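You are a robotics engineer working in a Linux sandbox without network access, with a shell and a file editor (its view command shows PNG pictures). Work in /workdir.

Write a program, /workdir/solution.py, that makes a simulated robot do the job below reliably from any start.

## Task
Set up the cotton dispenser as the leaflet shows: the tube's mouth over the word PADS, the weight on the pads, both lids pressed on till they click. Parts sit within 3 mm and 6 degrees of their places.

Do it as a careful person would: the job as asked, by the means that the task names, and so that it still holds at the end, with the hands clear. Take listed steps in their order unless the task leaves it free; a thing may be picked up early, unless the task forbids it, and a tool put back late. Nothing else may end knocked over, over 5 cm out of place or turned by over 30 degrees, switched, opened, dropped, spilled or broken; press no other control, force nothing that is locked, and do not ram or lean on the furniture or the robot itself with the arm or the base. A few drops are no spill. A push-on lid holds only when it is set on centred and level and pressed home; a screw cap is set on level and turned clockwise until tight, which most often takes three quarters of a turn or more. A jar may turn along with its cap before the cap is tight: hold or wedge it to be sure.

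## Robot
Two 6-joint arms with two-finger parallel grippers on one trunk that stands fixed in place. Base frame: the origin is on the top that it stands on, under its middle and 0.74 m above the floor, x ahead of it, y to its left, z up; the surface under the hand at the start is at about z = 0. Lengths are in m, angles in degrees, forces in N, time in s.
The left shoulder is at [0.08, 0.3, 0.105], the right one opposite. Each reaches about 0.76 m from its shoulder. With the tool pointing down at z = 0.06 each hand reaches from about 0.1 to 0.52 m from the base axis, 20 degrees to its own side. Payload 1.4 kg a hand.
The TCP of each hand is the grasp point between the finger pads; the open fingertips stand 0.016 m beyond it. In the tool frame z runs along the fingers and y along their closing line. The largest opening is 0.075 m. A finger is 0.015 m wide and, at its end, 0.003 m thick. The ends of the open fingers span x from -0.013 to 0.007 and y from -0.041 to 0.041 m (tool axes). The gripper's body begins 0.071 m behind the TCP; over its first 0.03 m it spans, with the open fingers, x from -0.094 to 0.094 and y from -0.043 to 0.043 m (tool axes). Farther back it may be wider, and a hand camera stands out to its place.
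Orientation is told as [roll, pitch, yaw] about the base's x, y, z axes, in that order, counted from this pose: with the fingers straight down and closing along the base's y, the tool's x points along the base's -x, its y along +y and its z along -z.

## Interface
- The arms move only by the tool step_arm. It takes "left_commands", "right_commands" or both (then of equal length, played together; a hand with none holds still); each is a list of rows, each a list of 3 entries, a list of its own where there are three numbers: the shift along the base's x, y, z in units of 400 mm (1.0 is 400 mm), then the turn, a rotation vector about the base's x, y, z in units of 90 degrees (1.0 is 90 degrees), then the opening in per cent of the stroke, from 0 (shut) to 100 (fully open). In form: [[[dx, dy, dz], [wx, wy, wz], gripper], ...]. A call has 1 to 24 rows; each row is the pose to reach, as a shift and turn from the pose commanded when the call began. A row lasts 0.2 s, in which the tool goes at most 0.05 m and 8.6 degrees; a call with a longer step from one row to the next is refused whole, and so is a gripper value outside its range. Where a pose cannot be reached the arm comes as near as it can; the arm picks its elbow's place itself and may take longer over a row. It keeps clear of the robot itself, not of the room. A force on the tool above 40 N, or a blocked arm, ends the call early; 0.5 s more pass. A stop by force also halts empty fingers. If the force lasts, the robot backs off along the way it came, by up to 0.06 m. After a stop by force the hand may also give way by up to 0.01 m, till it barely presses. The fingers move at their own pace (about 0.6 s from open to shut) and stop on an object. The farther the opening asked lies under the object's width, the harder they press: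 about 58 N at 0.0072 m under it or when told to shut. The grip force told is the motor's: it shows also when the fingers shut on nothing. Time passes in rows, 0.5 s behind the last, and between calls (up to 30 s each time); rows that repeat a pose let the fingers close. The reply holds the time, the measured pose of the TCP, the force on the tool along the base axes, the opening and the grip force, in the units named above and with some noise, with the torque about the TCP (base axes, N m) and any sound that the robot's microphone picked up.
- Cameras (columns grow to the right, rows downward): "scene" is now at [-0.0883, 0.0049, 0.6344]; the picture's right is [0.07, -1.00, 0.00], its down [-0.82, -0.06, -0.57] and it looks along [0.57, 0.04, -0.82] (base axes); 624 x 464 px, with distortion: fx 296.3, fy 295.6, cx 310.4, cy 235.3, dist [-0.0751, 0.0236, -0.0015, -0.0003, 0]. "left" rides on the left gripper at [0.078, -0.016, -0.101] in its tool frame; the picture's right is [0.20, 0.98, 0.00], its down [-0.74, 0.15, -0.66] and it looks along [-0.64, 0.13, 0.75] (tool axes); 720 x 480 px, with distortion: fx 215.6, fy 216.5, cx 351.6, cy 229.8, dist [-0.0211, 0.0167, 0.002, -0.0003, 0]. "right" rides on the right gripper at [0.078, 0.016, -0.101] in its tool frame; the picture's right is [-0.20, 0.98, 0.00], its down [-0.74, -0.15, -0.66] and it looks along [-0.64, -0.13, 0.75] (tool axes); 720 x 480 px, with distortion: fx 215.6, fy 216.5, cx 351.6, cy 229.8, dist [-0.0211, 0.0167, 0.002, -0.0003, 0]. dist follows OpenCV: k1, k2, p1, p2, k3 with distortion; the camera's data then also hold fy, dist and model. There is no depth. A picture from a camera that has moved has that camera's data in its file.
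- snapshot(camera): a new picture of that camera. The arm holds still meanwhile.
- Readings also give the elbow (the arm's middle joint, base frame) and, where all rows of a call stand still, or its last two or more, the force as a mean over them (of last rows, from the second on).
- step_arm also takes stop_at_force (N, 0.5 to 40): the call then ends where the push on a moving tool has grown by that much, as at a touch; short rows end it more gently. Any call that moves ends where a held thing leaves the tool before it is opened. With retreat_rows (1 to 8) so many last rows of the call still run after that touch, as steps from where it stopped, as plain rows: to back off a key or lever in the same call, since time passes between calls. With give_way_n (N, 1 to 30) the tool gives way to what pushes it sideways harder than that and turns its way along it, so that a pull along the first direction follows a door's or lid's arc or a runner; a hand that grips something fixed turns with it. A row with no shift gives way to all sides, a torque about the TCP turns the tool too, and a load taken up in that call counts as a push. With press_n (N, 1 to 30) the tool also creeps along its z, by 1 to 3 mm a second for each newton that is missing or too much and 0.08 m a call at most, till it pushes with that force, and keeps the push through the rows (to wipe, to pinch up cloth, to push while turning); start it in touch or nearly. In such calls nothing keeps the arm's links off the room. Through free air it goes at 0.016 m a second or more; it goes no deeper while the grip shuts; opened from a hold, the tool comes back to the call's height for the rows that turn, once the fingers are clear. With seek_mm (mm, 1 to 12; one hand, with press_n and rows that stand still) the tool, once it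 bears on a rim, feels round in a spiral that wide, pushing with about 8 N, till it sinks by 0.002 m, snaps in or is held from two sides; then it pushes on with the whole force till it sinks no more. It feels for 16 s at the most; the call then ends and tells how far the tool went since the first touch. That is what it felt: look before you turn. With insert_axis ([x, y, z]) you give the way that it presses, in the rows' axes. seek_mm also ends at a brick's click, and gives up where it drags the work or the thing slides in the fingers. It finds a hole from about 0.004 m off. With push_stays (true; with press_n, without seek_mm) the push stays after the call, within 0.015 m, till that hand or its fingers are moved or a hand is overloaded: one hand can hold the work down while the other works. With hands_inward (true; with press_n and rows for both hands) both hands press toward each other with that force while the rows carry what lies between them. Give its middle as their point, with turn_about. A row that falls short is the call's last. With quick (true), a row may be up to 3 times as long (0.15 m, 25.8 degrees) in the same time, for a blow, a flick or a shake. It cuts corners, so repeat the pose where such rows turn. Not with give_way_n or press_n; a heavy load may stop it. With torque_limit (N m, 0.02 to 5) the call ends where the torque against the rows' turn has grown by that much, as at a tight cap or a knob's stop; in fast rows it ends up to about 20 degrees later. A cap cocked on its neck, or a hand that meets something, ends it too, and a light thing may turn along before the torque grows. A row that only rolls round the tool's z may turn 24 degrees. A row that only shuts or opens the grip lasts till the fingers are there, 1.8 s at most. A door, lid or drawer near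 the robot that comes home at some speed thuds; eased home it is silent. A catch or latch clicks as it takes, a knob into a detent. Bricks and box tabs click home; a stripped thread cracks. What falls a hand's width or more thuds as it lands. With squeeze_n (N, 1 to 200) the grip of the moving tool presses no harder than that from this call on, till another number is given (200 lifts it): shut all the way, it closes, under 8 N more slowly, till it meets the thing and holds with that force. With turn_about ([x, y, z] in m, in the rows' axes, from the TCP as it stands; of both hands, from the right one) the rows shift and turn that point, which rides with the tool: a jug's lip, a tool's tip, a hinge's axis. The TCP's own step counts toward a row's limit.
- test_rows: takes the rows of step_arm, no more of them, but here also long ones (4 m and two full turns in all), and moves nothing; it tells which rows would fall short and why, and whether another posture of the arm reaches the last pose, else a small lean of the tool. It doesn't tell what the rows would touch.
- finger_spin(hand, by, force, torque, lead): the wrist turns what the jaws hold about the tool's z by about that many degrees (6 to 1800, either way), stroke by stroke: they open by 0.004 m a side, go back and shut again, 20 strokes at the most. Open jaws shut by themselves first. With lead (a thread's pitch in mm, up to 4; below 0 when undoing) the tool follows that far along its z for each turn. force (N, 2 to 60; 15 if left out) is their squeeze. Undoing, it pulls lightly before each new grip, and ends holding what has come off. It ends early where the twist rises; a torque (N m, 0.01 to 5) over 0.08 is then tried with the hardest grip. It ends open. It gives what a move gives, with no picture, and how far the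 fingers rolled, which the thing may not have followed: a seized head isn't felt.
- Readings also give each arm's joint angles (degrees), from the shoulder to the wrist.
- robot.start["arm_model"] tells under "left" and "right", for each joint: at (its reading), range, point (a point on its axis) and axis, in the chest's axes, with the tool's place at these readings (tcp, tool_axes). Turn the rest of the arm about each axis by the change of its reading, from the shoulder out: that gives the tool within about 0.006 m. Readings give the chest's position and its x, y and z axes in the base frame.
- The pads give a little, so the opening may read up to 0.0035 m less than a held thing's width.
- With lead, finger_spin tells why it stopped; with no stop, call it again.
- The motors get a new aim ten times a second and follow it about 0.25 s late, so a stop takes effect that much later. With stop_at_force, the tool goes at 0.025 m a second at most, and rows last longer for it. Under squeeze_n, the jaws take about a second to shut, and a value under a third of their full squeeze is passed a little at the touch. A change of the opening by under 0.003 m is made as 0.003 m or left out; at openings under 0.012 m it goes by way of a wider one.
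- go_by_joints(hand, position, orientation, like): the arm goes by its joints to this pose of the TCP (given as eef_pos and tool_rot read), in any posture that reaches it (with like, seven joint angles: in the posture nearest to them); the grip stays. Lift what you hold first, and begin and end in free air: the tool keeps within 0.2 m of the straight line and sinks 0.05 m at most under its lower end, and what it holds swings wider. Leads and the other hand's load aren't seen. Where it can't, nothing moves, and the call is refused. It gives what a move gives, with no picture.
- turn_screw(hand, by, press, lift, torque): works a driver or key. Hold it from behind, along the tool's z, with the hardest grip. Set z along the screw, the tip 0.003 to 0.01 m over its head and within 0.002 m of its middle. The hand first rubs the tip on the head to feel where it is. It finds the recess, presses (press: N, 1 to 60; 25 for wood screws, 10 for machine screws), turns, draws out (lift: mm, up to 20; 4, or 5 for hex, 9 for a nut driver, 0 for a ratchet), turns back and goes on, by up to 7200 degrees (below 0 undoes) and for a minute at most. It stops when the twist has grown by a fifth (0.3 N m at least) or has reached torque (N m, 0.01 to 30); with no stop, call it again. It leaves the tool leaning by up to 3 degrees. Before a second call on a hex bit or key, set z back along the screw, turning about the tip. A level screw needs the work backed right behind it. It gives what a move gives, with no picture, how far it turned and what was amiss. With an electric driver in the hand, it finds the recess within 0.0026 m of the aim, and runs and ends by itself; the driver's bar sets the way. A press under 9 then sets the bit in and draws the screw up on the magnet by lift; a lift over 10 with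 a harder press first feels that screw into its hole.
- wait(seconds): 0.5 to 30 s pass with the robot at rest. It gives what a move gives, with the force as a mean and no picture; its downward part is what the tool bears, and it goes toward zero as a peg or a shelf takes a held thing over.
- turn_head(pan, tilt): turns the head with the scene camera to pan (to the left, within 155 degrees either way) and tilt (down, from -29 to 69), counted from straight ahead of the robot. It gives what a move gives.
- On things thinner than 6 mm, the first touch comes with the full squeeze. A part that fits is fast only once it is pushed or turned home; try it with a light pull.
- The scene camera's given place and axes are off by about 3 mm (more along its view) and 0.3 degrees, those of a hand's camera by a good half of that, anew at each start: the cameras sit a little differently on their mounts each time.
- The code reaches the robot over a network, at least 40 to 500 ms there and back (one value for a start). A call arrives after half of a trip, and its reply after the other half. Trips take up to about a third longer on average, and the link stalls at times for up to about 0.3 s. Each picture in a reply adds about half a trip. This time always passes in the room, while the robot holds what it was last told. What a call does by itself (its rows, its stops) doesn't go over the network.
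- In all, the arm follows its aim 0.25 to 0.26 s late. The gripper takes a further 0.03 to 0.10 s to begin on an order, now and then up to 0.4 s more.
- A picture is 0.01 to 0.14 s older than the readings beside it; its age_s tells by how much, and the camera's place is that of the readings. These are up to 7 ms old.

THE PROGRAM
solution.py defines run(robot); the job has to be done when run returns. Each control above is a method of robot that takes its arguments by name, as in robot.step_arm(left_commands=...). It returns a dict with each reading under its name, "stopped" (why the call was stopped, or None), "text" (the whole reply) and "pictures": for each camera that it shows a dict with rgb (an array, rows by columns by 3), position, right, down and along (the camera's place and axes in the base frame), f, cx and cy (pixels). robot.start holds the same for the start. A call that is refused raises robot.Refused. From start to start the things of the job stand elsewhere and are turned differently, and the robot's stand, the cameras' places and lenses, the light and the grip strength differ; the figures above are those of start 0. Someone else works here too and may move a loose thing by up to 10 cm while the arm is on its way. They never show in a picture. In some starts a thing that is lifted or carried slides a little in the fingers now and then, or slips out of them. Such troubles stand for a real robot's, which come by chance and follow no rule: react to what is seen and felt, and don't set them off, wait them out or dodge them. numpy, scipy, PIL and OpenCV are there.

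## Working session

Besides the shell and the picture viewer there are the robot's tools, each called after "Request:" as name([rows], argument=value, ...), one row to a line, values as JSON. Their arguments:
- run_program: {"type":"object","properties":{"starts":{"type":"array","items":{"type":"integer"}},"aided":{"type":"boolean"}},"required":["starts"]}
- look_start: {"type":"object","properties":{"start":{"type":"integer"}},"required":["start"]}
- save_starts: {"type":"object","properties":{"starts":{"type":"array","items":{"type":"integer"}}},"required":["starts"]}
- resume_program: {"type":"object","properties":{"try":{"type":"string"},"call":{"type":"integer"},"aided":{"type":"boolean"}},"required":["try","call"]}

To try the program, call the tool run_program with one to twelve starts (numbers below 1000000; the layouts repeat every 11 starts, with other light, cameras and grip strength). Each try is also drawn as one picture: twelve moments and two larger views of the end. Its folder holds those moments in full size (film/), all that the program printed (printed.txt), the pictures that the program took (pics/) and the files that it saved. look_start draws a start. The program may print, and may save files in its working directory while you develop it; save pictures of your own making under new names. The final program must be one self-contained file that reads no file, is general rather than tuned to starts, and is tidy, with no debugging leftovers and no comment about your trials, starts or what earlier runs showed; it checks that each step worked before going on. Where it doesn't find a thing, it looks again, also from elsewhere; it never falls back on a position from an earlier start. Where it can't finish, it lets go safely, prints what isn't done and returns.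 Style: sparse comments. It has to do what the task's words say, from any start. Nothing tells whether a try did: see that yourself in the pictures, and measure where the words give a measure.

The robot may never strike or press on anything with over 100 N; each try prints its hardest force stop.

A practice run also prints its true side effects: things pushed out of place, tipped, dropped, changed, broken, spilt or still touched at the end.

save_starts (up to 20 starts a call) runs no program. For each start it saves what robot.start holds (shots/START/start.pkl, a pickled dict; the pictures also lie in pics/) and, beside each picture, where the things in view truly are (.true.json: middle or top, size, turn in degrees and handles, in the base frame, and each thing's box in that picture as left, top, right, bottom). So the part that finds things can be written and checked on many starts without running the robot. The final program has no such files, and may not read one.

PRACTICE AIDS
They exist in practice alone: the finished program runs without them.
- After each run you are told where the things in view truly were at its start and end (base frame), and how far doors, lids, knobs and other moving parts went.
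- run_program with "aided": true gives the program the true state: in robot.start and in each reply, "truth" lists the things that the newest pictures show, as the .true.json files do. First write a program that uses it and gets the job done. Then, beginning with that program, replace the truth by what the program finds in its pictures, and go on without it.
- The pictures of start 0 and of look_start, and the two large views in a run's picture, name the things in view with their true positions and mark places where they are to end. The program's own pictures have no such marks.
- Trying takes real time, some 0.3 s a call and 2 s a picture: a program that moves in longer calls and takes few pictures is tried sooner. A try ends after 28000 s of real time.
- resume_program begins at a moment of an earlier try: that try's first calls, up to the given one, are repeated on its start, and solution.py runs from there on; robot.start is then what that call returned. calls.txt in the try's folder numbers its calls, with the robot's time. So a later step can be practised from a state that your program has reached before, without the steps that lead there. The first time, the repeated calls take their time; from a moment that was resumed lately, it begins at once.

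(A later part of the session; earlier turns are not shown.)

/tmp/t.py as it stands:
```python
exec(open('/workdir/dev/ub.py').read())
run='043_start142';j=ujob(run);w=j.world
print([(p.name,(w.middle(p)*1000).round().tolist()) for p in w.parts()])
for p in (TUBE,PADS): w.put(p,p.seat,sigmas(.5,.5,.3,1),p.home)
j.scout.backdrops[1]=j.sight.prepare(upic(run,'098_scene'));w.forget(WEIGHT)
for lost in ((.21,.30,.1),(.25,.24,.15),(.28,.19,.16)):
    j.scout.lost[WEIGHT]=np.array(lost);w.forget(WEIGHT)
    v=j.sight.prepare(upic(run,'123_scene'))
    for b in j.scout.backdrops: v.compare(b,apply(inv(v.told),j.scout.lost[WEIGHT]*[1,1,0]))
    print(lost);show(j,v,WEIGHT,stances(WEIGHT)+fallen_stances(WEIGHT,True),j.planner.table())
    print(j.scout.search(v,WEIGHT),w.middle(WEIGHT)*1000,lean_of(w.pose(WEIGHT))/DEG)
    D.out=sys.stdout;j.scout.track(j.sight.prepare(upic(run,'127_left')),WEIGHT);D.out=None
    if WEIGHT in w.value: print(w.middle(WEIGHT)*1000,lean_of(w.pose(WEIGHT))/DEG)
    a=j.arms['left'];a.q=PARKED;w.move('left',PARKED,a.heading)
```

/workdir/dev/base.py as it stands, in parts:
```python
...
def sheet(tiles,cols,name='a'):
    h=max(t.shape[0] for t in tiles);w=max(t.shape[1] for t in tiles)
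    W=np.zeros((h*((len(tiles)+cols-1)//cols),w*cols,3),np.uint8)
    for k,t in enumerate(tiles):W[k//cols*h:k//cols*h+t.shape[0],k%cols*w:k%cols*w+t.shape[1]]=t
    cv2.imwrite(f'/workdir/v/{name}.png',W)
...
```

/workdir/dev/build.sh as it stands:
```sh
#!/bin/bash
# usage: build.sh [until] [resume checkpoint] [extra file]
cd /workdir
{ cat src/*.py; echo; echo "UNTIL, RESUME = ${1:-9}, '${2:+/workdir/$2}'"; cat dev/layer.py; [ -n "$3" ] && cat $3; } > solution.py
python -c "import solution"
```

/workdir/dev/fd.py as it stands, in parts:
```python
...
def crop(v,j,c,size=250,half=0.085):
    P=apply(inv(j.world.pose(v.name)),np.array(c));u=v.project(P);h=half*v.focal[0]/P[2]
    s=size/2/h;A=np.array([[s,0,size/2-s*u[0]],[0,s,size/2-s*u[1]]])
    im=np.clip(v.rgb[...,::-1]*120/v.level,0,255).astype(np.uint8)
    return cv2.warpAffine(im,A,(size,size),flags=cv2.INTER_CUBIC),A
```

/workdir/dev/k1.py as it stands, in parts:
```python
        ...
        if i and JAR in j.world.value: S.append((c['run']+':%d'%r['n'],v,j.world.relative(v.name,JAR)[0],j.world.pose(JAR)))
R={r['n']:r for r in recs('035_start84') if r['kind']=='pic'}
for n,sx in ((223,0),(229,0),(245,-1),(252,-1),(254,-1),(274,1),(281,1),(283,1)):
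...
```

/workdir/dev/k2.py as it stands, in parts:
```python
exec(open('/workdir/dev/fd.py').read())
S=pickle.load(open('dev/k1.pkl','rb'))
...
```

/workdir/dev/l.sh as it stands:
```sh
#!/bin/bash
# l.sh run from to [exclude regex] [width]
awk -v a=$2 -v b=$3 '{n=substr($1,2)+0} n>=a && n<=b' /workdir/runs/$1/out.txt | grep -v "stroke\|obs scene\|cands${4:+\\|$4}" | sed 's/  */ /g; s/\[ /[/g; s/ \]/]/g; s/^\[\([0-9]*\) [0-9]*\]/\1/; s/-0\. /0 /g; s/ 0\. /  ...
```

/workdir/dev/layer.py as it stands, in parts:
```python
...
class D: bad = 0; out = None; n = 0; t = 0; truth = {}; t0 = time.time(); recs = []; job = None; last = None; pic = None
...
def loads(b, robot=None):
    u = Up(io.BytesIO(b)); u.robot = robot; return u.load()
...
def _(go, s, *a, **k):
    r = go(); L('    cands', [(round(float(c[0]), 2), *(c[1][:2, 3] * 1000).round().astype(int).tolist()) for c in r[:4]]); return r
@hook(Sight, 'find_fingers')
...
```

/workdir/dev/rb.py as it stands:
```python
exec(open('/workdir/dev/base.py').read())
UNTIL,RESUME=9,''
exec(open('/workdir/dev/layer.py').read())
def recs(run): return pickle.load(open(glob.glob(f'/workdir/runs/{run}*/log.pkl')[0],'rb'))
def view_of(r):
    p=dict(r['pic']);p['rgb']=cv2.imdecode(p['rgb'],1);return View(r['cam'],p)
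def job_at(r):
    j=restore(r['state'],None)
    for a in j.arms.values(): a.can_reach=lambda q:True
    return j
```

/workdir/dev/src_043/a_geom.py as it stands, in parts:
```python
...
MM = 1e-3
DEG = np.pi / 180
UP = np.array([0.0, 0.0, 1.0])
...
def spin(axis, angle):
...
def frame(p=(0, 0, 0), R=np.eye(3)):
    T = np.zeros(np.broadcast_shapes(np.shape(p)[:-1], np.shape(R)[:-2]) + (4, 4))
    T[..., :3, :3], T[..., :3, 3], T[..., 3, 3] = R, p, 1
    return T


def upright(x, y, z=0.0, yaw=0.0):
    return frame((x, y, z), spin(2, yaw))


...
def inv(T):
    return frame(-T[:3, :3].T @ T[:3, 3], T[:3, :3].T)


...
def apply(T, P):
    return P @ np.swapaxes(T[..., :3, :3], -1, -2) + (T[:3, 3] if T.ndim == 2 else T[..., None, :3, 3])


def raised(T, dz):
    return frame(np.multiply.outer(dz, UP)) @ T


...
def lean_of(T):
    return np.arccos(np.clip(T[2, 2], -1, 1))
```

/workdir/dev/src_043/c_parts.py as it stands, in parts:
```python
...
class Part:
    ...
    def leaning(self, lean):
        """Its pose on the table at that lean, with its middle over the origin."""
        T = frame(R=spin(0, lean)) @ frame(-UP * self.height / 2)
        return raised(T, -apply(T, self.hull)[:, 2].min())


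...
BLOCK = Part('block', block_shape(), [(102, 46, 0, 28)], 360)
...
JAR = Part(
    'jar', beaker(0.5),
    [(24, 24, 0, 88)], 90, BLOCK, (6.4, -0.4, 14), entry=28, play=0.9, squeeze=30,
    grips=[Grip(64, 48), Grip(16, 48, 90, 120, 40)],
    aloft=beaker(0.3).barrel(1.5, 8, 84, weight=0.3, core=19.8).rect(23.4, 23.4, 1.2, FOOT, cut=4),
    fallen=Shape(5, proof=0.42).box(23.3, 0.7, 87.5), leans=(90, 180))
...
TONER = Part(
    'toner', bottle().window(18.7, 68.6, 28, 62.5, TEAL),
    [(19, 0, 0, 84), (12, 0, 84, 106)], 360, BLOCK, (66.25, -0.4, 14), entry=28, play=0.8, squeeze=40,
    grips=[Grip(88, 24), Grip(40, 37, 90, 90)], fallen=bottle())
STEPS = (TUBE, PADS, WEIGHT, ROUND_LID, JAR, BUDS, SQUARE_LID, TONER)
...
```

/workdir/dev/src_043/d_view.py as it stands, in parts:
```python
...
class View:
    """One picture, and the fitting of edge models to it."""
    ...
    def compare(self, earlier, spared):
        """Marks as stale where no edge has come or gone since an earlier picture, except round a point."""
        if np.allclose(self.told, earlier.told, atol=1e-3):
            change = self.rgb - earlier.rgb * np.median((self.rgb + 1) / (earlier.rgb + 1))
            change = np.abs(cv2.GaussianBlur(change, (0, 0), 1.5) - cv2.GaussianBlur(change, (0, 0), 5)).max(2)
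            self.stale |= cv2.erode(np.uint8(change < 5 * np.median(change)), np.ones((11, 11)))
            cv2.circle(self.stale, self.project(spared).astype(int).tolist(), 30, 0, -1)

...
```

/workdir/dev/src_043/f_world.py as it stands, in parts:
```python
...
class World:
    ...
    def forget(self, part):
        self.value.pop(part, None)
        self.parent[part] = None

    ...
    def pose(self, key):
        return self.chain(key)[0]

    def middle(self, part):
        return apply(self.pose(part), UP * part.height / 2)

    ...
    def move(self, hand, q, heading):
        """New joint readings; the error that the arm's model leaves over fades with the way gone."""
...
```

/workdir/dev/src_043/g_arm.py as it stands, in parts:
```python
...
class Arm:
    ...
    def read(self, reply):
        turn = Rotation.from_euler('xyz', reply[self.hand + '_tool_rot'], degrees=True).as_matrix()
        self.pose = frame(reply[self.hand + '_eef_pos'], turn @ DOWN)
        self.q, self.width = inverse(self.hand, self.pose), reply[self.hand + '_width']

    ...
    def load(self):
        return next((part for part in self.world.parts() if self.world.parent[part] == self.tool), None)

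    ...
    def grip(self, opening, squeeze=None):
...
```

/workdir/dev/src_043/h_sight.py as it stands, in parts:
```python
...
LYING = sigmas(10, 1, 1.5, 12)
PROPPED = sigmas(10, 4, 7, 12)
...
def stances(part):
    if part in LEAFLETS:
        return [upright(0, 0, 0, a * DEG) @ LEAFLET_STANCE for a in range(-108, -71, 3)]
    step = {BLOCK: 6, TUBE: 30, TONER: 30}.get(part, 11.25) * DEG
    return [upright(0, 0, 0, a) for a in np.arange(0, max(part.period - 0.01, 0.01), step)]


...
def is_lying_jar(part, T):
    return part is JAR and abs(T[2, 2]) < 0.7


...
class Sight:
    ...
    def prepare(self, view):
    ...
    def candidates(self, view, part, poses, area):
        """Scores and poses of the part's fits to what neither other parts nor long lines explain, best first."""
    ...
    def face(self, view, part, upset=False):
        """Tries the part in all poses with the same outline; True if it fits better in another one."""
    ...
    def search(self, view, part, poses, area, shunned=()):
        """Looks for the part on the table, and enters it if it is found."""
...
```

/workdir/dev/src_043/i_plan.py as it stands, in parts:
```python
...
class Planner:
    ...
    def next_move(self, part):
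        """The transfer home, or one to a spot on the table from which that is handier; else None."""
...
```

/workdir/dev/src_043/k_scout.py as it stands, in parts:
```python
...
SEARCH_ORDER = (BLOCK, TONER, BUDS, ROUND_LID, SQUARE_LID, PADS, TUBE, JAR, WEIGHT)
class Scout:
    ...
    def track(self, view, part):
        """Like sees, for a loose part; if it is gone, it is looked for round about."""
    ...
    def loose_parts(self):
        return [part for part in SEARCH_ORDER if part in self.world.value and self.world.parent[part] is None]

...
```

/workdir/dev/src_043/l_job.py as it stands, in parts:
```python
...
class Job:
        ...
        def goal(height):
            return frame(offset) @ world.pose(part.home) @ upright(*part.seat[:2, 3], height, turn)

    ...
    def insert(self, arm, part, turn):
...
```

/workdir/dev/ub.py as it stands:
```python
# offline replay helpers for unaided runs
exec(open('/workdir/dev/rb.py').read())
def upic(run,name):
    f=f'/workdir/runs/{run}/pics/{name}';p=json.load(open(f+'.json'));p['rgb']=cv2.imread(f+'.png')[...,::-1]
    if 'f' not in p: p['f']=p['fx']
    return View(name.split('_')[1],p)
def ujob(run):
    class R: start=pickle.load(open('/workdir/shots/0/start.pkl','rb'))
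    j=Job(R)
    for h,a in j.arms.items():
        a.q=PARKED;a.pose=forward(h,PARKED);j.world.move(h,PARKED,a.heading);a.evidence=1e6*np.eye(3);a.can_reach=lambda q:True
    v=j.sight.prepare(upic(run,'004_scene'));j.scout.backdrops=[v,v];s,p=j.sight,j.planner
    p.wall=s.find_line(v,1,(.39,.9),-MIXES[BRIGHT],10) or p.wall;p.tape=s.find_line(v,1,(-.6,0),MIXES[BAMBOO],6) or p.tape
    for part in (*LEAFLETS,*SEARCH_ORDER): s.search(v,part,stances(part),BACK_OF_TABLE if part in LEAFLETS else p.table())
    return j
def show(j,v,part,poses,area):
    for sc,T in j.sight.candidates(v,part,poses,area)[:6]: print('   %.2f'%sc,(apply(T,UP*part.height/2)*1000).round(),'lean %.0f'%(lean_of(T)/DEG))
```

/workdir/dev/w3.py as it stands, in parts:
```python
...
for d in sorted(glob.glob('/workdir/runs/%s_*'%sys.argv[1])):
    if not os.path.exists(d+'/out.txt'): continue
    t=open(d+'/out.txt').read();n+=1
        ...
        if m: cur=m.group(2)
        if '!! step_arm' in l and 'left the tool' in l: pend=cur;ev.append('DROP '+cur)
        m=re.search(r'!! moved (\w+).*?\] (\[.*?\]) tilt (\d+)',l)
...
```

```bash
cd /workdir && cat > dev/w4.py <<'E'
# benchmark of the searches for lost parts
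exec(open('/workdir/dev/rb.py').read())
import re,multiprocessing as mp
cv2.setNumThreads(1)
def one(d):
    txt=open(d+'/out.txt').read();out=[]
    if 'DROPPED' not in txt and 'left the tool' not in txt: return out
    R=[r for r in pickle.load(open(d+'/log.pkl','rb')) if r['kind']=='pic'];S=[r for r in R if r['cam']=='scene']
    for m in re.finditer(r'\[(\d+) \d+\] !! (DROPPED|step_arm.*left the tool)',txt):
        n=int(m.group(1));s=re.search(r'\[(\d+) \d+\]\s+search scene (.*?) (True|False)',txt[m.end():])
        if not s or int(s.group(1))>n+25: continue
        part=next(p for p in STEPS if p.name==s.group(2));r=[r for r in S if r['n']<=int(s.group(1))][-1]
        try: j=job_at(r)
        except Exception as e: continue
        if part not in j.scout.lost: continue
        j.world.forget(part);j.scout.shunned={p:[] for p in SEARCH_ORDER};j.planner.whim=0;t=loads(r['truth'])[part]
        v=j.sight.prepare(view_of(r));t0=time.time()
        for p in j.scout.loose_parts(): j.scout.track(v,p)
        for b in (S[0],[x for x in S if x['n']<n][-1]): v.compare(view_of(b),apply(inv(v.told),j.scout.lost[part]*[1,1,0]))
        C=[];orig=j.sight.candidates
        def cand(*a,**k):
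            c=orig(*a,**k);C.extend(c);return c
        j.sight.candidates=cand;t0=time.time()
        ok=j.scout.search(v,part);e=np.linalg.norm(j.world.middle(part)-t['centre'])/MM if ok else -1
        dist=lambda T:np.linalg.norm(apply(T,UP*part.height/2)-t['centre'])/MM
        f=lambda c:'%.2f l%3.0f z%2.0f'%(c[0],lean_of(c[1])/DEG,c[1][2,3]/MM) if c else '-'
        out.append('%-8s %4d %-10s t%3d z%3.0f %s %s e%4.0f l%3.0f | near %s | ghost %s %.0fs'%(d[14:].replace('start',''),r['n'],part.name,t['tilt'],t['centre'][2]/MM,'' if t['n']==r['n'] else 'old','OK ' if 0<=e<22 else 'BAD' if ok else '---',e,lean_of(j.world.pose(part))/DEG if ok else 0,f(max([c for c in C if dist(c[1])<22],key=lambda c:c[0],default=None)),f(max([c for c in C if dist(c[1])>=22],key=lambda c:c[0],default=None)),time.time()-t0))
    return out
with mp.Pool(2) as P:
    for o in P.imap(one,[d for d in sorted(glob.glob('/workdir/runs/0*')) if d[14:17]>='027' and glob.glob(d+'/log.pkl')]):
        for l in o: print(l,flush=True)
E
OMP_NUM_THREADS=1 OPENBLAS_NUM_THREADS=1 timeout 570 python dev/w4.py 2>&1 | tee /tmp/w4_old.txt
```

```text
027_32     45 tube       t  0 z 59  OK  e   4 l  2 | near 0.02 l180 z118 | ghost -0.01 l 90 z27 15s
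027_32    161 round lid  t  0 z 14  OK  e   2 l  0 | near 0.35 l  0 z 0 | ghost -0.06 l145 z28 8s
027_32    234 jar        t  0 z 44  OK  e   5 l  1 | near 0.11 l180 z88 | ghost 0.05 l 70 z23 14s
027_32    296 bud sheaf  t  0 z 37  OK  e   5 l  0 | near 0.14 l  0 z 0 | ghost -0.16 l  0 z 0 9s
027_32    358 square lid t  0 z 14  OK  e   5 l  0 | near 0.36 l  0 z 0 | ghost -0.14 l  0 z 0 14s
027_33    104 weight     t  0 z 12  OK  e   3 l  0 | near 0.29 l  0 z 0 | ghost 0.08 l135 z22 7s
027_33    292 bud sheaf  t  0 z 37  OK  e   2 l  0 | near 0.24 l  0 z 0 | ghost -0.07 l 70 z17 10s
027_33    404 toner      t  0 z 53  OK  e   1 l  0 | near 0.27 l  0 z 0 | ghost 0.11 l 90 z19 27s
027_34    243 bud sheaf  t 90 z 18  OK  e   9 l 90 | near 0.29 l 90 z18 | ghost -0.08 l  0 z 0 10s
027_35     49 tube       t 90 z 27  BAD e  35 l110 | near -0.06 l 70 z25 | ghost 0.13 l 70 z25 19s
027_36     47 tube       t 90 z 27  BAD e 162 l109 | near 0.09 l 90 z27 | ghost 0.19 l 70 z25 18s
027_37     88 pad stack  t 91 z 22  OK  e  10 l 92 | near 0.30 l 90 z22 | ghost 0.05 l 70 z21 11s
027_37    185 weight     t  0 z 12  OK  e   7 l  0 | near 0.30 l  0 z 0 | ghost 0.17 l135 z22 8s
027_37    238 round lid  t  0 z 14  OK  e  10 l  0 | near 0.41 l  0 z 0 | ghost -0.16 l145 z28 10s
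027_37    315 jar        t 90 z 24  OK  e   7 l 91 | near 0.26 l 90 z24 | ghost 0.14 l 90 z24 19s
027_37    752 square lid t  0 z116  OK  e   9 l  3 | near 0.22 l  0 z102 | ghost - 0s
027_38    222 bud sheaf  t 90 z 18  OK  e   8 l 90 | near 0.30 l 90 z18 | ghost -0.23 l  0 z102 10s
027_38    326 square lid t  0 z116  OK  e   5 l  6 | near 0.43 l  0 z102 | ghost - 0s
027_39    106 pad stack  t 90 z 22  OK  e   2 l 89 | near 0.23 l 90 z22 | ghost 0.00 l 90 z22 8s
027_39    330 bud sheaf  t 90 z 18  OK  e   4 l 90 | near 0.18 l 90 z18 | ghost -0.06 l 70 z17 10s
027_39    444 square lid t  0 z 42  OK  e   1 l  3 | near 0.44 l  0 z28 | ghost -0.03 l 90 z24 14s
030_49    120 weight     t  0 z 12  OK  e   3 l  0 | near 0.07 l  0 z 0 | ghost -0.05 l135 z22 9s
030_49    145 weight     t  0 z 12  OK  e   4 l  0 | near 0.07 l  0 z 0 | ghost 0.12 l135 z22 9s
033_75     43 tube       t  0 z 59  OK  e   1 l  0 | near 0.26 l  0 z 0 | ghost 0.10 l 90 z27 15s
034_86     64 tube       t 90 z 27  BAD e 199 l103 | near - | ghost 0.25 l 70 z25 17s
034_86    192 weight     t  0 z 12  OK  e   5 l  0 | near 0.16 l  0 z 0 | ghost 0.01 l135 z22 7s
035_84    220 jar        t 70 z 37  BAD e  30 l179 | near 0.23 l180 z88 | ghost 0.21 l 90 z24 14s
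036_100    87 pad stack  t 90 z 22  OK  e   8 l 89 | near 0.32 l 90 z22 | ghost 0.01 l 90 z22 12s
036_100   277 jar        t 90 z 24  OK  e   5 l 92 | near 0.29 l 90 z24 | ghost 0.03 l 90 z24 21s
036_100   437 square lid t  0 z 14  OK  e  10 l  0 | near 0.33 l  0 z 0 | ghost -0.07 l142 z27 19s
036_100   513 toner      t  0 z 53  OK  e   9 l  0 | near 0.34 l  0 z 0 | ghost 0.13 l 90 z19 36s
036_101   147 round lid  t  0 z 14  OK  e   2 l  0 | near 0.35 l  0 z 0 | ghost -0.18 l145 z28 11s
036_101   259 bud sheaf  t 90 z 18  OK  e   7 l 90 | near 0.38 l 90 z18 | ghost -0.16 l  0 z 0 14s
036_102    76 pad stack  t 89 z 22  OK  e   4 l 89 | near 0.31 l 90 z22 | ghost -0.05 l 90 z22 13s
036_102   267 jar        t 90 z 24  OK  e   1 l 89 | near 0.23 l 90 z24 | ghost -0.01 l180 z88 22s
036_102   397 bud sheaf  t 90 z 18  OK  e   1 l 90 | near 0.37 l 90 z18 | ghost -0.27 l  0 z 0 15s
036_103    52 tube       t 90 z 27  BAD e 177 l107 | near 0.08 l 90 z27 | ghost 0.31 l 70 z25 24s
036_103   166 pad stack  t  0 z 33  OK  e   1 l  0 | near 0.42 l  0 z 0 | ghost -0.03 l 90 z22 13s
036_103   259 round lid  t  0 z 14  OK  e   4 l  7 | near 0.37 l 15 z 7 | ghost 0.26 l  0 z28 13s
036_103   327 jar        t 90 z 24  OK  e   3 l 90 | near 0.28 l 90 z24 | ghost 0.05 l180 z88 21s
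036_104    84 pad stack  t 90 z 22  OK  e   0 l 89 | near 0.32 l 90 z22 | ghost -0.08 l 90 z22 15s
036_104   358 bud sheaf  t  0 z 37  BAD e  33 l  2 | near 0.15 l  0 z 0 | ghost 0.18 l  0 z28 15s
036_105   146 pad stack  t 90 z 22  OK  e   4 l 91 | near 0.35 l 90 z22 | ghost -0.17 l  0 z 0 15s
036_105   228 weight     t135 z 12  BAD e 144 l 13 | near - | ghost 0.17 l  0 z132 0s
036_105   410 jar        t 90 z 24  OK  e  20 l176 | near 0.20 l180 z88 | ghost 0.08 l180 z88 24s
036_106   108 tube       t 90 z 27  OK  e   7 l 89 | near 0.02 l 90 z27 | ghost 0.01 l 90 z27 24s
036_107   131 weight     t  0 z 12  OK  e   3 l  0 | near 0.05 l  0 z 0 | ghost 0.24 l  0 z133 8s
036_107   157 weight     t  0 z 12  OK  e   3 l  0 | near 0.07 l  0 z 0 | ghost -0.01 l135 z22 8s
036_107   229 round lid  t  0 z 14  OK  e   3 l  0 | near 0.39 l  0 z 0 | ghost 0.16 l  0 z28 10s
036_107   305 jar        t 90 z 24  OK  e   4 l 90 | near 0.22 l 90 z24 | ghost 0.04 l 70 z23 16s
036_107   330 jar        t 90 z 24  OK  e   4 l 90 | near 0.25 l 90 z24 | ghost 0.09 l 70 z23 16s
036_108    78 pad stack  t 45 z 38  OK  e  11 l 44 | near 0.45 l 70 z21 | ghost 0.28 l 90 z22 14s
036_108   143 weight     t  0 z 12  OK  e   1 l  0 | near 0.11 l  0 z 0 | ghost 0.11 l135 z22 10s
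036_108   196 round lid  t  0 z 14  OK  e   2 l  0 | near 0.39 l  0 z 0 | ghost -0.11 l145 z28 13s
036_108   314 bud sheaf  t  0 z 37  OK  e   1 l  0 | near 0.14 l  0 z 0 | ghost -0.14 l 90 z18 15s
036_98    178 jar        t 90 z 31  OK  e  20 l 76 | near 0.26 l 70 z23 | ghost 0.22 l 90 z24 16s
036_99    127 round lid  t  0 z 14  OK  e   4 l  0 | near 0.39 l  0 z 0 | ghost -0.26 l145 z28 12s
036_99    193 jar        t 90 z 24  OK  e  19 l 90 | near 0.29 l 70 z23 | ghost 0.04 l 90 z24 22s
042_128   315 toner      t  0 z 53  OK  e   2 l  0 | near 0.34 l  0 z 0 | ghost 0.13 l 90 z19 26s
042_136   174 jar        t 90 z 24  OK  e   1 l 90 | near 0.25 l 90 z24 | ghost 0.12 l 90 z24 21s
```

```bash
cd /workdir && python - <<'E'
import sys
sys.path.insert(0,'dev'); from ed import sub
sub('a_', "from itertools import combinations, product", "from itertools import combinations, groupby, product")
sub('h_', """    low = part.height < 0.04
    poses = [raised(T, BLOCK.height) for T in stances(part)[::2]] * propped
""", """    low, poses = part.height < 0.04, []
""", """24 if low else 12)]
    return poses
""", """24 if low else 12)]
    return poses + [raised(T, BLOCK.height) for T in stances(part)[::2]] * propped


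def perch_of(T):
    return T[2, 3] * (lean_of(T) < DEG)
""", """ explain, best first.\"\"\"""", """ explain.\"\"\"""",
"""        perch = max(T[2, 3] * (lean_of(T) < DEG) for T in poses)
""", """        perch = perch_of(poses[0])
""", """        return sorted(found, key=lambda f: -f[0])

    def likeness""", """        return found

    def likeness""", """        for score, T in self.candidates(view, part, poses, area):
""", """        found = [f for _, level in groupby(poses, perch_of) for f in self.candidates(view, part, list(level), area)]
        for score, T in sorted(found, key=lambda f: -f[0]):
""")
sub('g_', """        if np.abs(goal - self.q).max() > 3.5 * DEG:
""", """        if np.abs(goal - self.q).max() > (3.5 if goal[2] > -45 * DEG else 6) * DEG:  # a stretched arm follows loosely
""")
E
sed -i "s/for c in r\[:4\]\]); return r/for c in sorted(r, key=lambda c: -c[0])[:4]]); return r/" dev/layer.py
OMP_NUM_THREADS=1 OPENBLAS_NUM_THREADS=1 timeout 578 python dev/w4.py > /tmp/w4_new.txt 2>&1; cat > dev/w5.py <<'E'
import sys,re
A,B=([l.rstrip() for l in open(f)] for f in sys.argv[1:3]);A={l[:14]:l for l in A}
num=lambda l:[float(x) if x!='-' else -1 for x in re.findall(r'(?:near|ghost) (\S+)',l)]
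for l in B:
    a=A.get(l[:14])
    if not a or 'OK' not in a or 'OK' not in l or max(abs(max(x,0)-max(y,0)) for x,y in zip(num(a),num(l)))>.04: print(l,'<<',a and (a[35:39],num(a)))
print(len(B),sum('OK' in l for l in B))
E
python dev/w5.py /tmp/w4_old.txt /tmp/w4_new.txt
```

```text
027_35     49 tube       t 90 z 27  BAD e  35 l110 | near -0.06 l 70 z25 | ghost 0.13 l 70 z25 22s << (' BAD', [-0.06, 0.13])
027_36     47 tube       t 90 z 27  OK  e   5 l 90 | near 0.10 l 90 z27 | ghost 0.04 l 70 z25 22s << (' BAD', [0.09, 0.19])
027_37    185 weight     t  0 z 12  OK  e   7 l  0 | near 0.30 l  0 z 0 | ghost 0.22 l135 z22 10s << (' OK ', [0.3, 0.17])
034_86     64 tube       t 90 z 27  OK  e  13 l 87 | near 0.02 l 90 z27 | ghost -0.00 l 90 z27 17s << (' BAD', [-1, 0.25])
035_84    220 jar        t 70 z 37  BAD e  30 l179 | near 0.23 l180 z88 | ghost 0.21 l 90 z24 14s << (' BAD', [0.23, 0.21])
036_100   277 jar        t 90 z 24  OK  e   5 l 92 | near 0.29 l 90 z24 | ghost 0.10 l 90 z24 21s << (' OK ', [0.29, 0.03])
036_103    52 tube       t 90 z 27  BAD e  62 l 92 | near 0.12 l 90 z27 | ghost 0.14 l 90 z27 24s << (' BAD', [0.08, 0.31])
036_104   358 bud sheaf  t  0 z 37  OK  e   4 l  0 | near 0.23 l  0 z 0 | ghost 0.18 l  0 z28 14s << (' BAD', [0.15, 0.18])
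036_105   228 weight     t135 z 12  BAD e 144 l 13 | near - | ghost 0.17 l  0 z132 0s << (' BAD', [-1, 0.17])
036_105   410 jar        t 90 z 24  OK  e  20 l176 | near 0.27 l180 z88 | ghost 0.30 l180 z88 22s << (' OK ', [0.2, 0.08])
036_107   229 round lid  t  0 z 14  OK  e   3 l  0 | near 0.39 l  0 z 0 | ghost 0.22 l  0 z28 9s << (' OK ', [0.39, 0.16])
036_108   314 bud sheaf  t  0 z 37  OK  e   1 l  0 | near 0.31 l  0 z 0 | ghost -0.22 l  0 z102 14s << (' OK ', [0.14, -0.14])
036_99    193 jar        t 90 z 24  OK  e  19 l 90 | near 0.31 l 70 z23 | ghost 0.25 l 70 z23 22s << (' OK ', [0.29, 0.04])
60 56
```

```bash
cd /workdir && python - <<'E'
s=open('dev/ub.py').read()
s=s.replace("for sc,T in j.sight.candidates(v,part,poses,area)[:6]","for sc,T in sorted([f for _,g in groupby(poses,perch_of) for f in j.sight.candidates(v,part,list(g),area)],key=lambda f:-f[0])[:4]")
open('dev/ub.py','w').write(s)
E
python /tmp/t.py | grep -v "^\[0 0\]"
```

```text
[('leaflet', [498.0, 35.0, 142.0]), ('block', [280.0, 127.0, 14.0]), ('toner', [357.0, -218.0, 53.0]), ('bud sheaf', [142.0, -235.0, 37.0]), ('round lid', [216.0, 423.0, 14.0]), ('square lid', [197.0, -136.0, 14.0]), ('pad stack', [415.0, 416.0, 33.0]), ('tube', [405.0, 313.0, 59.0]), ('jar', [343.0, -140.0, 44.0]), ('weight', [202.0, 306.0, 11.0])]
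(0.21, 0.3, 0.1)
   0.05 [229. 314.  12.] lean 0
   0.03 [126. 330.  14.] lean 135
   -0.01 [126. 330.  14.] lean 135
   -0.04 [201. 303.  14.] lean 135
True [230.11 317.36  11.5 ] 0.0026205595674962546
[229.33 316.92  11.5 ] 0.013358020730070835
(0.25, 0.24, 0.15)
   0.07 [229. 314.  12.] lean 0
   0.03 [201. 300.  14.] lean 135
   0.02 [222. 317.  14.] lean 135
   0.00 [215. 324.  14.] lean 135
True [229.35 316.83  11.5 ] 0.0026224824632151405
[229.21 316.73  11.49] 0.00864163815539471
(0.28, 0.19, 0.16)
   0.13 [226. 317.  14.] lean 135
   0.09 [226. 314.  12.] lean 0
   0.06 [215. 324.  14.] lean 135
   -0.00 [215. 290.  14.] lean 135
True [226.82 319.24  13.79] 135.06460421075928
[229.05 316.55  11.5 ] 0.005246848214330518
```

```bash
cd /workdir && grep -n "def __init__" -A3 src/b_shape.py; dev/l.sh 036_start105 222 300 "follow\|grip\|block\|toner\|lid\|jar\|sheaf\|trim\|bow" 130 | head -40
```

```text
16:    def __init__(self, spacing=4.0, skin=STEP, proof=0.45):
17-        self.spacing, self.skin, self.proof = spacing, skin, proof
18-        self.rows = np.zeros((0, 12))
19-        self.barrels = []
226 == step weight real 905s
228 search scene weight True 0.3s err [56.3 -24.6 129.8] 0.0
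231 obs left weight False q0.22 s7 n79 q0.36 s20 n78 d [0. 0 0. 0 0. 0.] err [56.3 -24.7 129.8] -0.0
231 search left weight False 0.0s err [56.3 -24.7 129.8] -0.0
231 search left weight False 5.9s err [56.3 -24.7 129.8] -0.0
234 obs left weight False q0.18 s1 n78 q0.20 s5 n78 d [0. 0 0. 0 0. 0.] err [56.3 -24.6 129.8] -0.0
234 search left weight False 0.1s err [56.3 -24.6 129.8] -0.0
234 search left weight False 5.7s err [56.3 -24.6 129.8] -0.0
237 search left weight False 0.0s 
237 search left weight False 18.7s 
243 search right weight False 0.0s 
243 search right weight False 12.5s 
246 search right weight False 0.1s 
246 obs right weight True q0.88 s5 n41 d [1.9 6.5 -0.1 -1.5 -0.3 -23.9] err [288.6 -284.8 1.9] 0.0
246 search right weight True 27.5s err [288.6 -284.8 1.9] 0.0
249 obs right weight False q0.27 s15 n47 q0.27 s13 n47 d [0. 0 0. 0 0. 0.] err [288.5 -285.3 1.9] 0.0
249 search right weight False 0.0s err [288.5 -285.3 1.9] 0.0
249 search right weight False 7.3s err [288.5 -285.3 1.9] 0.0
252 obs right weight False q0.17 s4 n47 q0.18 s4 n47 d [0. 0 0. 0 0. 0.] err [288.5 -285.5 1.9] 0.0
252 search right weight False 0.0s err [288.5 -285.5 1.9] 0.0
252 search right weight False 8.4s err [288.5 -285.5 1.9] 0.0
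255 search right weight False 0.1s 
255 search right weight False 35.8s 
258 search right weight False 0.1s 
258 search right weight False 42.3s 
263 search left weight False 0.0s 
263 search left weight False 14.5s 
268 search right weight False 0.6s 
268 obs right weight True q0.60 s0 n47 d [0.3 1.4 -0.4 -0.2 -0.4 -2.2] err [0.8 2.5 1.4] -0.0
268 search right weight True 19.8s err [0.8 2.5 1.4] -0.0
273 obs left weight True q0.55 s4 n47 q0.55 s3 n47 d [0. 1. -0.2 -0.8 -1.2 0.1] err [1.1 3.3 0.9] 0.0
273 == pick weight real 1235s
277 obs left weight True q0.48 s2 n24 q0.57 s1 n24 d [-1.1 -0.4 -0.2 0 0 -2.9] err [0.1 3.3 0.8] 0.0
279 obs left weight True q0.51 s1 n26 q0.54 s1 n26 d [0.3 0 -0.3 0 0 0.2] err [0.3 3.2 0.7] 0.0
281 lower rest [0.16 -0.08 0.93 0.43 1.14 -0.32]
284 == set_down weight real 1255s
288 obs left tube True q0.68 s3 n80 d [-0.5 0.1 0.6 0.1 0.2 0.2] err [2.2 3.5 0.2] 0.5
288 obs left weight True q0.74 s1 n15 q0.82 s1 n16 d [-0.6 0.4 -2. 0.9 -0.9 0.9] err [1.4 3.4 2.4] 0.0
292 lower rest [0.26 -0.76 2.12 0.2 0.55 0.35]
```

```bash
cd /workdir && dev/l.sh 036_start98 170 360 "follow\|grip\|block\|toner\|lid\|sheaf\|trim\|bow\|recover" 120 | head -60
```

```text
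170 TROUBLE insert practice drop
170 TROUBLE step practice drop
176 == step jar real 677s
178 search scene jar True 21.1s err [-17.3 3.6 10.1] 6.9
181 obs right jar False q0.24 s12 n79 q0.30 s6 n80 d [0. 0 0. 0 0. 0.] err [-17.2 3.6 9.9] 6.9
181 obs right jar None q0.34 s4 n76 d [0. 0 0. 0 0. 0.] err [-16.5 -18.1 13.] -30.0
181 search right jar False 7.0s err [-17.2 3.6 9.9] 6.9
187 obs left jar False q0.15 s3 n100 q0.25 s12 n99 d [0. 0 0. 0 0. 0.] err [-17.2 3.4 9.9] 6.9
187 search left jar False 9.6s err [-17.2 3.4 9.9] 6.9
190 obs left jar True q0.56 s3 n56 d [1.8 1.4 2.2 1.8 -1.4 0.3] err [-151.4 -180.8 -6.4] -28.3
190 search left jar True 55.3s err [-151.4 -180.8 -6.4] -28.3
193 obs left jar None q0.35 s2 n66 q0.36 s2 n67 d [0. 0 0. 0 0. 0.] err [-151.4 -180.7 -6.4] -28.3
196 obs left jar None q0.36 s3 n61 q0.38 s0 n60 d [0. 0 0. 0 0. 0.] err [-151.3 -180.6 -6.4] -28.3
199 search left jar False 37.9s 
205 obs right jar True q0.43 s11 n105 d [0.7 -3.8 4. 2.8 1.2 1.] err [277.6 -160.3 -4.7] -32.2
205 search right jar True 129.7s err [277.6 -160.3 -4.7] -32.2
208 obs right jar False q0.19 s10 n80 q0.23 s2 n84 d [0. 0 0. 0 0. 0.] err [277.6 -160.3 -4.7] -32.2
208 search right jar False 16.6s err [277.6 -160.3 -4.7] -32.2
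211 obs right jar False q0.05 s2 n101 q0.17 s7 n101 d [0. 0 0. 0 0. 0.] err [277.4 -159.9 -4.7] -32.3
211 obs right jar True q0.59 s10 n63 d [-2.8 -6.4 -0.3 4.5 -1.3 6.3] err [196.5 -192.6 -6.6] -25.3
211 search right jar True 15.6s err [196.5 -192.6 -6.6] -25.3
215 search right jar False 34.8s 
220 search left jar False 16.2s 
223 search left jar False 14.1s 
226 obs left jar None d [0. 0 0. 0 0. 0.] err [384. 233.8 -7.] -42.0
226 obs left jar None d [0. 0 0. 0 0. 0.] err [385.9 228. -7.] -30.0
226 obs left jar False q0.17 s2 n46 d [0. 0 0. 0 0. 0.] err [391.8 300.2 -7.] 42.0
226 search left jar False 14.2s 
229 search left jar False 17.8s 
233 search left jar False 8.2s 
239 obs right jar None q0.41 s1 n49 d [0. 0 0. 0 0. 0.] err [-160. 308.6 -7.] -18.0
239 search right jar False 21.5s 
243 search scene jar True 6.3s err [-4.5 1.2 -6.6] -1.0
246 obs right jar None q0.33 s2 n88 q0.33 s0 n85 d [0. 0 0. 0 0. 0.] err [-4.5 1.2 -6.6] -1.0
251 obs left jar False q0.26 s11 n87 q0.27 s2 n87 d [0. 0 0. 0 0. 0.] err [-4.6 1.2 -6.6] -1.0
251 search left jar False 6.7s err [-4.6 1.2 -6.6] -1.0
253 search scene jar False 7.7s 
255 search scene jar False 14.3s 
255 TROUBLE step the jar is nowhere to be seen
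260 == step jar real 1438s
262 search scene jar True 17.0s err [21.2 117.8 13.1] 40.3
265 obs right jar False q0.06 s1 n80 q0.09 s2 n83 d [0. 0 0. 0 0. 0.] err [21.1 117.8 13.1] 40.3
265 obs right jar True q0.59 s2 n56 d [-12.5 -5.9 -0.2 -0.4 -0.3 0.2] err [-32.1 41.9 -7.1] -0.2
265 obs right jar True q0.59 s0 n58 d [4.5 2.6 -0.3 0 0.1 -0.] err [-27.6 44.5 -7.2] 0.7
265 search right jar True 6.3s err [-27.6 44.5 -7.2] 0.7
270 obs left jar False q0.19 s1 n87 q0.18 s0 n87 d [0. 0 0. 0 0. 0.] err [-27.7 44.5 -7.2] 0.7
270 obs left jar True q0.52 s17 n64 d [4.5 -1.9 -1. -1. -6.1 -3.3] err [33.9 137.9 -7.2] -27.3
270 search left jar True 6.5s err [33.9 137.9 -7.2] -27.3
273 obs left jar True q0.67 s3 n67 d [0. 1.3 1.3 1.4 2.2 -0.2] err [-148. -179.1 -6.8] -32.4
273 search left jar True 43.3s err [-148. -179.1 -6.8] -32.4
276 obs left jar True q0.46 s2 n64 q0.46 s2 n64 d [-0.2 0.5 1. 0.2 -0.2 -0.2] err [-148.5 -178.8 -6.4] -32.4
276 TROUBLE step no arm can bring the jar to its place
281 == step jar real 1598s
283 search scene jar True 15.5s err [33.9 147. -7.3] -41.6
286 obs right jar True q0.45 s3 n88 q0.48 s3 n88 d [0.3 0.2 0.6 0.4 0.9 0.4] err [33.9 147.4 -6.7] -40.5
286 obs right jar True q0.49 s4 n87 d [-1.5 -16.1 1.6 1.8 0 0.7] err [32.9 131.7 -6.6] -23.1
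286 TROUBLE step no arm can bring the jar to its place
291 == step jar real 1646s
293 search scene jar True 15.9s err [33.2 132.8 -7.1] -40.5
296 obs left jar True q0.46 s11 n79 q0.52 s1 n85 d [0. 3.3 0.9 -0.3 -0.2 -0.6] err [33.7 136.2 -6.5] -41.3
```

```bash
cd /workdir && grep -n "def crop" -A12 dev/fd.py; cat > /tmp/t2.py <<'E'
exec(open('/workdir/dev/fd.py').read())
tiles=[]
for run,ns in (('036_start98',(178,181,187,246,251,265)),('035_start84',(220,223,226))):
    R={r['n']:r for r in recs(run) if r['kind']=='pic'}
    if run[2]=='5': ns=[n for n in R if n>=220][:3]
    for n in ns:
        r=R[n];j=job_at(r);v=j.sight.prepare(view_of(r));t=loads(r['truth'])[JAR]
        im,A=crop(v,j,t['centre'],330,.09);cv2.putText(im,str(n),(3,14),0,.5,(0,255,0));tiles.append(im)
    print(t)
sheet(tiles,3)
E
python /tmp/t2.py
```

```text
20:def crop(v,j,c,size=250,half=0.085):
21-    P=apply(inv(j.world.pose(v.name)),np.array(c));u=v.project(P);h=half*v.focal[0]/P[2]
22-    s=size/2/h;A=np.array([[s,0,size/2-s*u[0]],[0,s,size/2-s*u[1]]])
23-    im=np.clip(v.rgb[...,::-1]*120/v.level,0,255).astype(np.uint8)
24-    return cv2.warpAffine(im,A,(size,size),flags=cv2.INTER_CUBIC),A
{'name': 'square bud jar', 'centre': [0.22, -0.065, 0.031], 'size': [0.048, 0.048, 0.088], 'yaw': -60.0, 'tilt': 90, 'foot_top_z': [0.0, 0.063], 'n': 265}
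{'name': 'square bud jar', 'centre': [0.168, 0.02, 0.037], 'size': [0.048, 0.048, 0.088], 'yaw': -79.0, 'tilt': 70, 'foot_top_z': [0.0, 0.075], 'n': 229}
```

View /workdir/v/a.png

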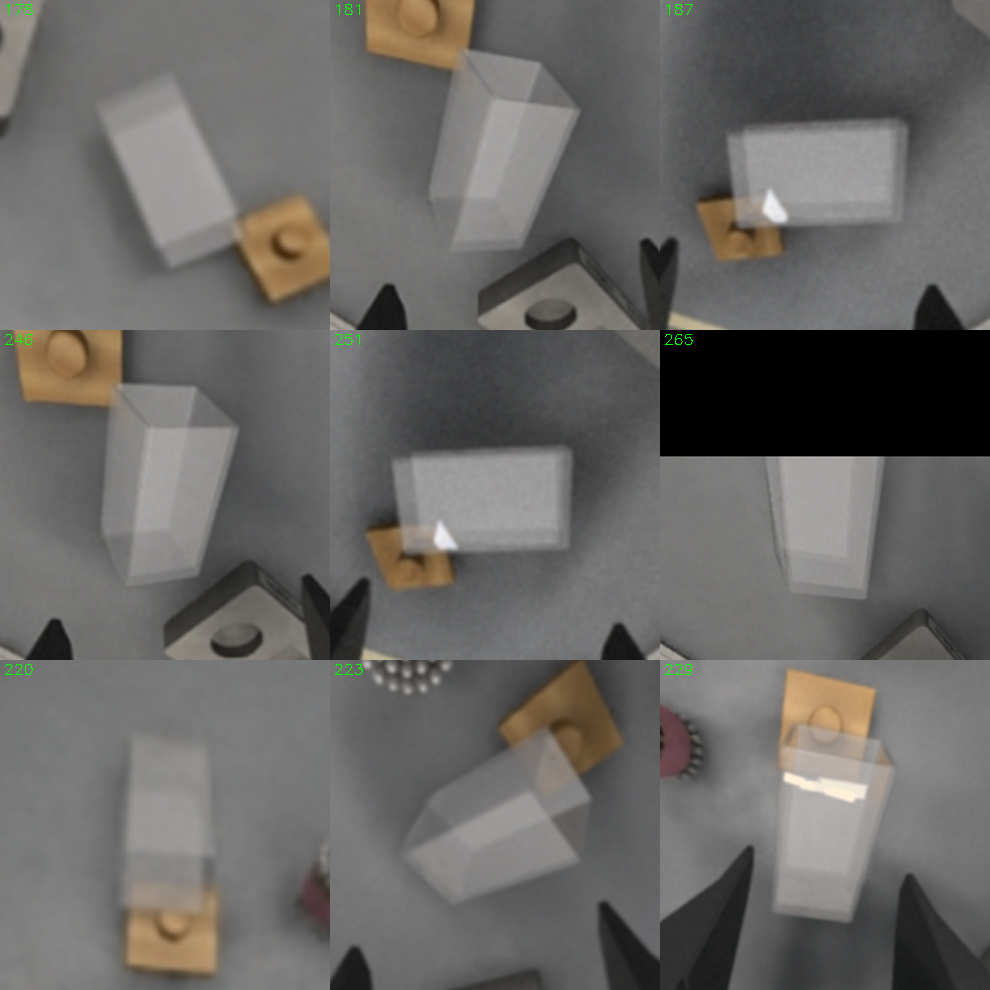

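```bash
cd /workdir && python - <<'E'
import sys
sys.path.insert(0,'dev'); from ed import sub
sub('c_', """    def leaning(self, lean):""", """    def leaning(self, lean, roll=0.0):""",
"""frame(R=spin(0, lean)) @""", """frame(R=spin(0, lean) @ spin(2, roll)) @""")
sub('h_', """    for lean in np.r_[part.leans / DEG, ((15,) if low else (70, 110) if part is TONER else (70,)) * propped].round():
""", """    props = [(15 if low else 70, 0)] + {TONER: [(110, 0)], JAR: [(90, -25), (90, 25)]}.get(part, [])
    for lean, roll in [(round(lean / DEG), 0) for lean in part.leans] + props * propped:
""", """        poses += [upright(0, 0, 0, a * DEG) @ part.leaning(lean * DEG) for a in range(0, period, 24 if low else 12)]
""", """        poses += list(upright(0, 0, 0, np.arange(0, period, 24 if low else 12) * DEG) @ part.leaning(lean * DEG, roll * DEG))
""", """    return LYING if np.abs(lean_of(T) - part.leans).min() < 3 * DEG else PROPPED
""", """    rolled = is_lying_jar(part, T) and abs(T[2, 0] * T[2, 1]) > 0.1
    return PROPPED if rolled or np.abs(lean_of(T) - part.leans).min() > 3 * DEG else LYING
""")
sub('i_', """(0.1 if lean_of(T) > 30 * DEG else 0.4)""", """(0.6 if part is JAR else 0.1 if lean_of(T) > 30 * DEG else 0.4)""")
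E
cat > /tmp/t3.py <<'E'
exec(open('/workdir/dev/rb.py').read())
R={r['n']:r for r in recs('036_start98') if r['kind']=='pic'};S=[r for r in R.values() if r['cam']=='scene']
j=job_at(R[178]);D.out=sys.stdout
def at(n):
    r=R[n];o=job_at(r);D.truth=loads(r['truth']);D.pic=D.n=n
    for h,a in j.arms.items():
        a.q,a.width,a.heading,a.pose=o.arms[h].q,o.arms[h].width,o.arms[h].heading,o.arms[h].pose;j.world.move(h,a.q,a.heading)
    return j.sight.prepare(view_of(r))
v=at(178)
for b in (S[0],[x for x in S if x['n']<168][-1]): v.compare(view_of(b),apply(inv(v.told),j.scout.lost[JAR]*[1,1,0]))
j.scout.search(v,JAR);print(j.world.pose(JAR)[2])
for n in (181,187,246,251):
    v=at(n);j.scout.track(v,JAR);print(j.sight.face(v,JAR,True),j.world.pose(JAR)[2],j.world.pose(JAR)[:3,2])
p=j.planner.next_move(JAR);print(p and (p.cost,p.arm.hand,p.grip.lean,(j.world.pose(JAR)@p.grasp)[2],p.spot[:3,3],lean_of(p.spot)))
E
python /tmp/t3.py
```

```text
[178 0]     cands [(0.28, 177, -91), (0.26, 174, -90), (0.2, 231, -48), (0.16, 181, -96)]
[178 0]     cands [(0.01, 249, 56), (0.0, 252, 53), (-0.1, 281, 44), (-0.16, 302, 47)]
[178 0]     obs scene jar True q0.68 s1 n80 d [ 4.1 -1.2 -3.4  1.1  0.7  0.8] err [-1.1 -4.5 -2.6] -23.0
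[178 0]   search scene jar True 23.1s err [-1.1 -4.5 -2.6] -23.0
[-0.4   0.92 -0.    0.03]
[181 0]     obs right jar True q0.76 s4 n102 q0.76 s3 n102 d [-0.9  1.6  2.6  1.8  1.  -0.1] err [-2.2 -3.8 -0.6] -21.0
[181 0]     obs right jar True q0.77 s0 n102 d [ 0.2  0.   0.3  0.2  0.1 -0.1] err [-2.1 -3.8 -0.4] 22.3
True [-0.37 -0.93  0.    0.03] [-0.86 -0.51  0.  ]
[187 0]     obs left jar True q0.57 s1 n74 q0.61 s4 n68 d [-0.  -0.5  1.8  0.   0.  -0.2] err [-2.3 -3.8  0.4] 22.0
False [-0.37 -0.93  0.    0.03] [-0.86 -0.51  0.  ]
[246 0]     obs right jar True q0.78 s2 n102 q0.78 s0 n102 d [ 1.7 -0.7  0.1 -0.1 -0.2  0.1] err [-2.1 -3.8  0.3] 22.1
False [-0.37 -0.93  0.    0.03] [-0.86 -0.51  0.  ]
[251 0]     obs left jar True q0.57 s3 n61 q0.57 s2 n61 d [-1.7  0.1  1.7 -0.   0.1 -0.1] err [-2.4 -3.7  0.8] 22.1
False [-0.37 -0.93  0.    0.03] [-0.86 -0.51  0.  ]
(np.float64(15.088033143891824), 'right', 0.0, array([-0.6 , -0.37, -0.71,  0.04]), array([ 0.32, -0.13,  0.  ]), np.float64(0.0))
```

```bash
cd /workdir && ls runs/036_start98/ck_1* && cat > dev/xr.py <<'E'
D.most = 12; D.cap = 3300
_restore = restore
def restore(b, robot):
    job = _restore(b, robot); n = int(RESUME.split('_')[-1][:-4])
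    S = [r for r in pickle.load(open(RESUME.rsplit('/', 1)[0] + '/log.pkl', 'rb')) if r['kind'] == 'pic' and r['cam'] == 'scene' and r['n'] < n]
    job.scout.backdrops = [View('scene', dict(r['pic'], rgb=cv2.imdecode(r['pic']['rgb'], 1))) for r in (S[0], S[-1])]
    return job
E
dev/build.sh 5 runs/036_start98/ck_176.pkl dev/xr.py
```

```text
runs/036_start98/ck_113.pkl
runs/036_start98/ck_152.pkl
runs/036_start98/ck_170.pkl
runs/036_start98/ck_176.pkl
```

Request:
resume_program(try="036_start98", call=176, aided=true)

```text
start 98: the program ran to its end; ended at 620 s after 94 calls; force stops 0; side effects: none; picture: runs/044_start98/film.png
truly, at the start (base frame, m): dispenser block middle [0.282, 0.125, 0.014], turned -93.0 degrees; pad tube middle [0.407, 0.309, 0.059], turned -85.0 degrees; cotton pad stack middle [0.415, 0.411, 0.033], turned -81.0 degrees; steel weight middle [0.205, 0.303, 0.012], turned -117.0 degrees; square bud jar middle [0.344, -0.14, 0.044], turned -95.0 degrees; cotton bud sheaf middle [0.145, -0.234, 0.037], turned -104.0 degrees; toner bottle middle [0.359, -0.217, 0.053], turned -65.0 degrees; round bamboo lid middle [0.217, 0.417, 0.014], turned -52.0 degrees; square bamboo lid middle [0.199, -0.135, 0.014], turned -54.0 degrees; wipe drawer middle [0.395, -0.322, 0.015], turned -89.0 degrees; wipe drawer middle [0.24, -0.32, 0.015], turned -92.0 degrees; wipe drawer middle [0.235, -0.41, 0.015], turned -88.0 degrees; green unit frame middle [0.338, -0.505, 0.059], turned -90.0 degrees; dispenser leaflet middle [0.525, 0.03, 0.133], turned -97.0 degrees; drawer unit leaflet middle [0.549, -0.595, 0.133], turned -90.0 degrees
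truly, at the end (base frame, m): dispenser block middle [0.282, 0.125, 0.014], turned -93.0 degrees; pad tube middle [0.285, 0.187, 0.073], turned -93.0 degrees; cotton pad stack middle [0.285, 0.187, 0.065], turned -131.0 degrees; steel weight middle [0.284, 0.188, 0.109], turned 180.0 degrees; square bud jar middle [0.282, 0.119, 0.058], turned 177.0 degrees; cotton bud sheaf middle [0.145, -0.234, 0.037], turned -104.0 degrees; toner bottle middle [0.359, -0.217, 0.053], turned -65.0 degrees; round bamboo lid middle [0.285, 0.187, 0.139], turned -138.0 degrees; square bamboo lid middle [0.199, -0.137, 0.014], turned -58.0 degrees; dispenser leaflet middle [0.525, 0.03, 0.133], turned -97.0 degrees
Setback: the fingers did not close on the jar.
```

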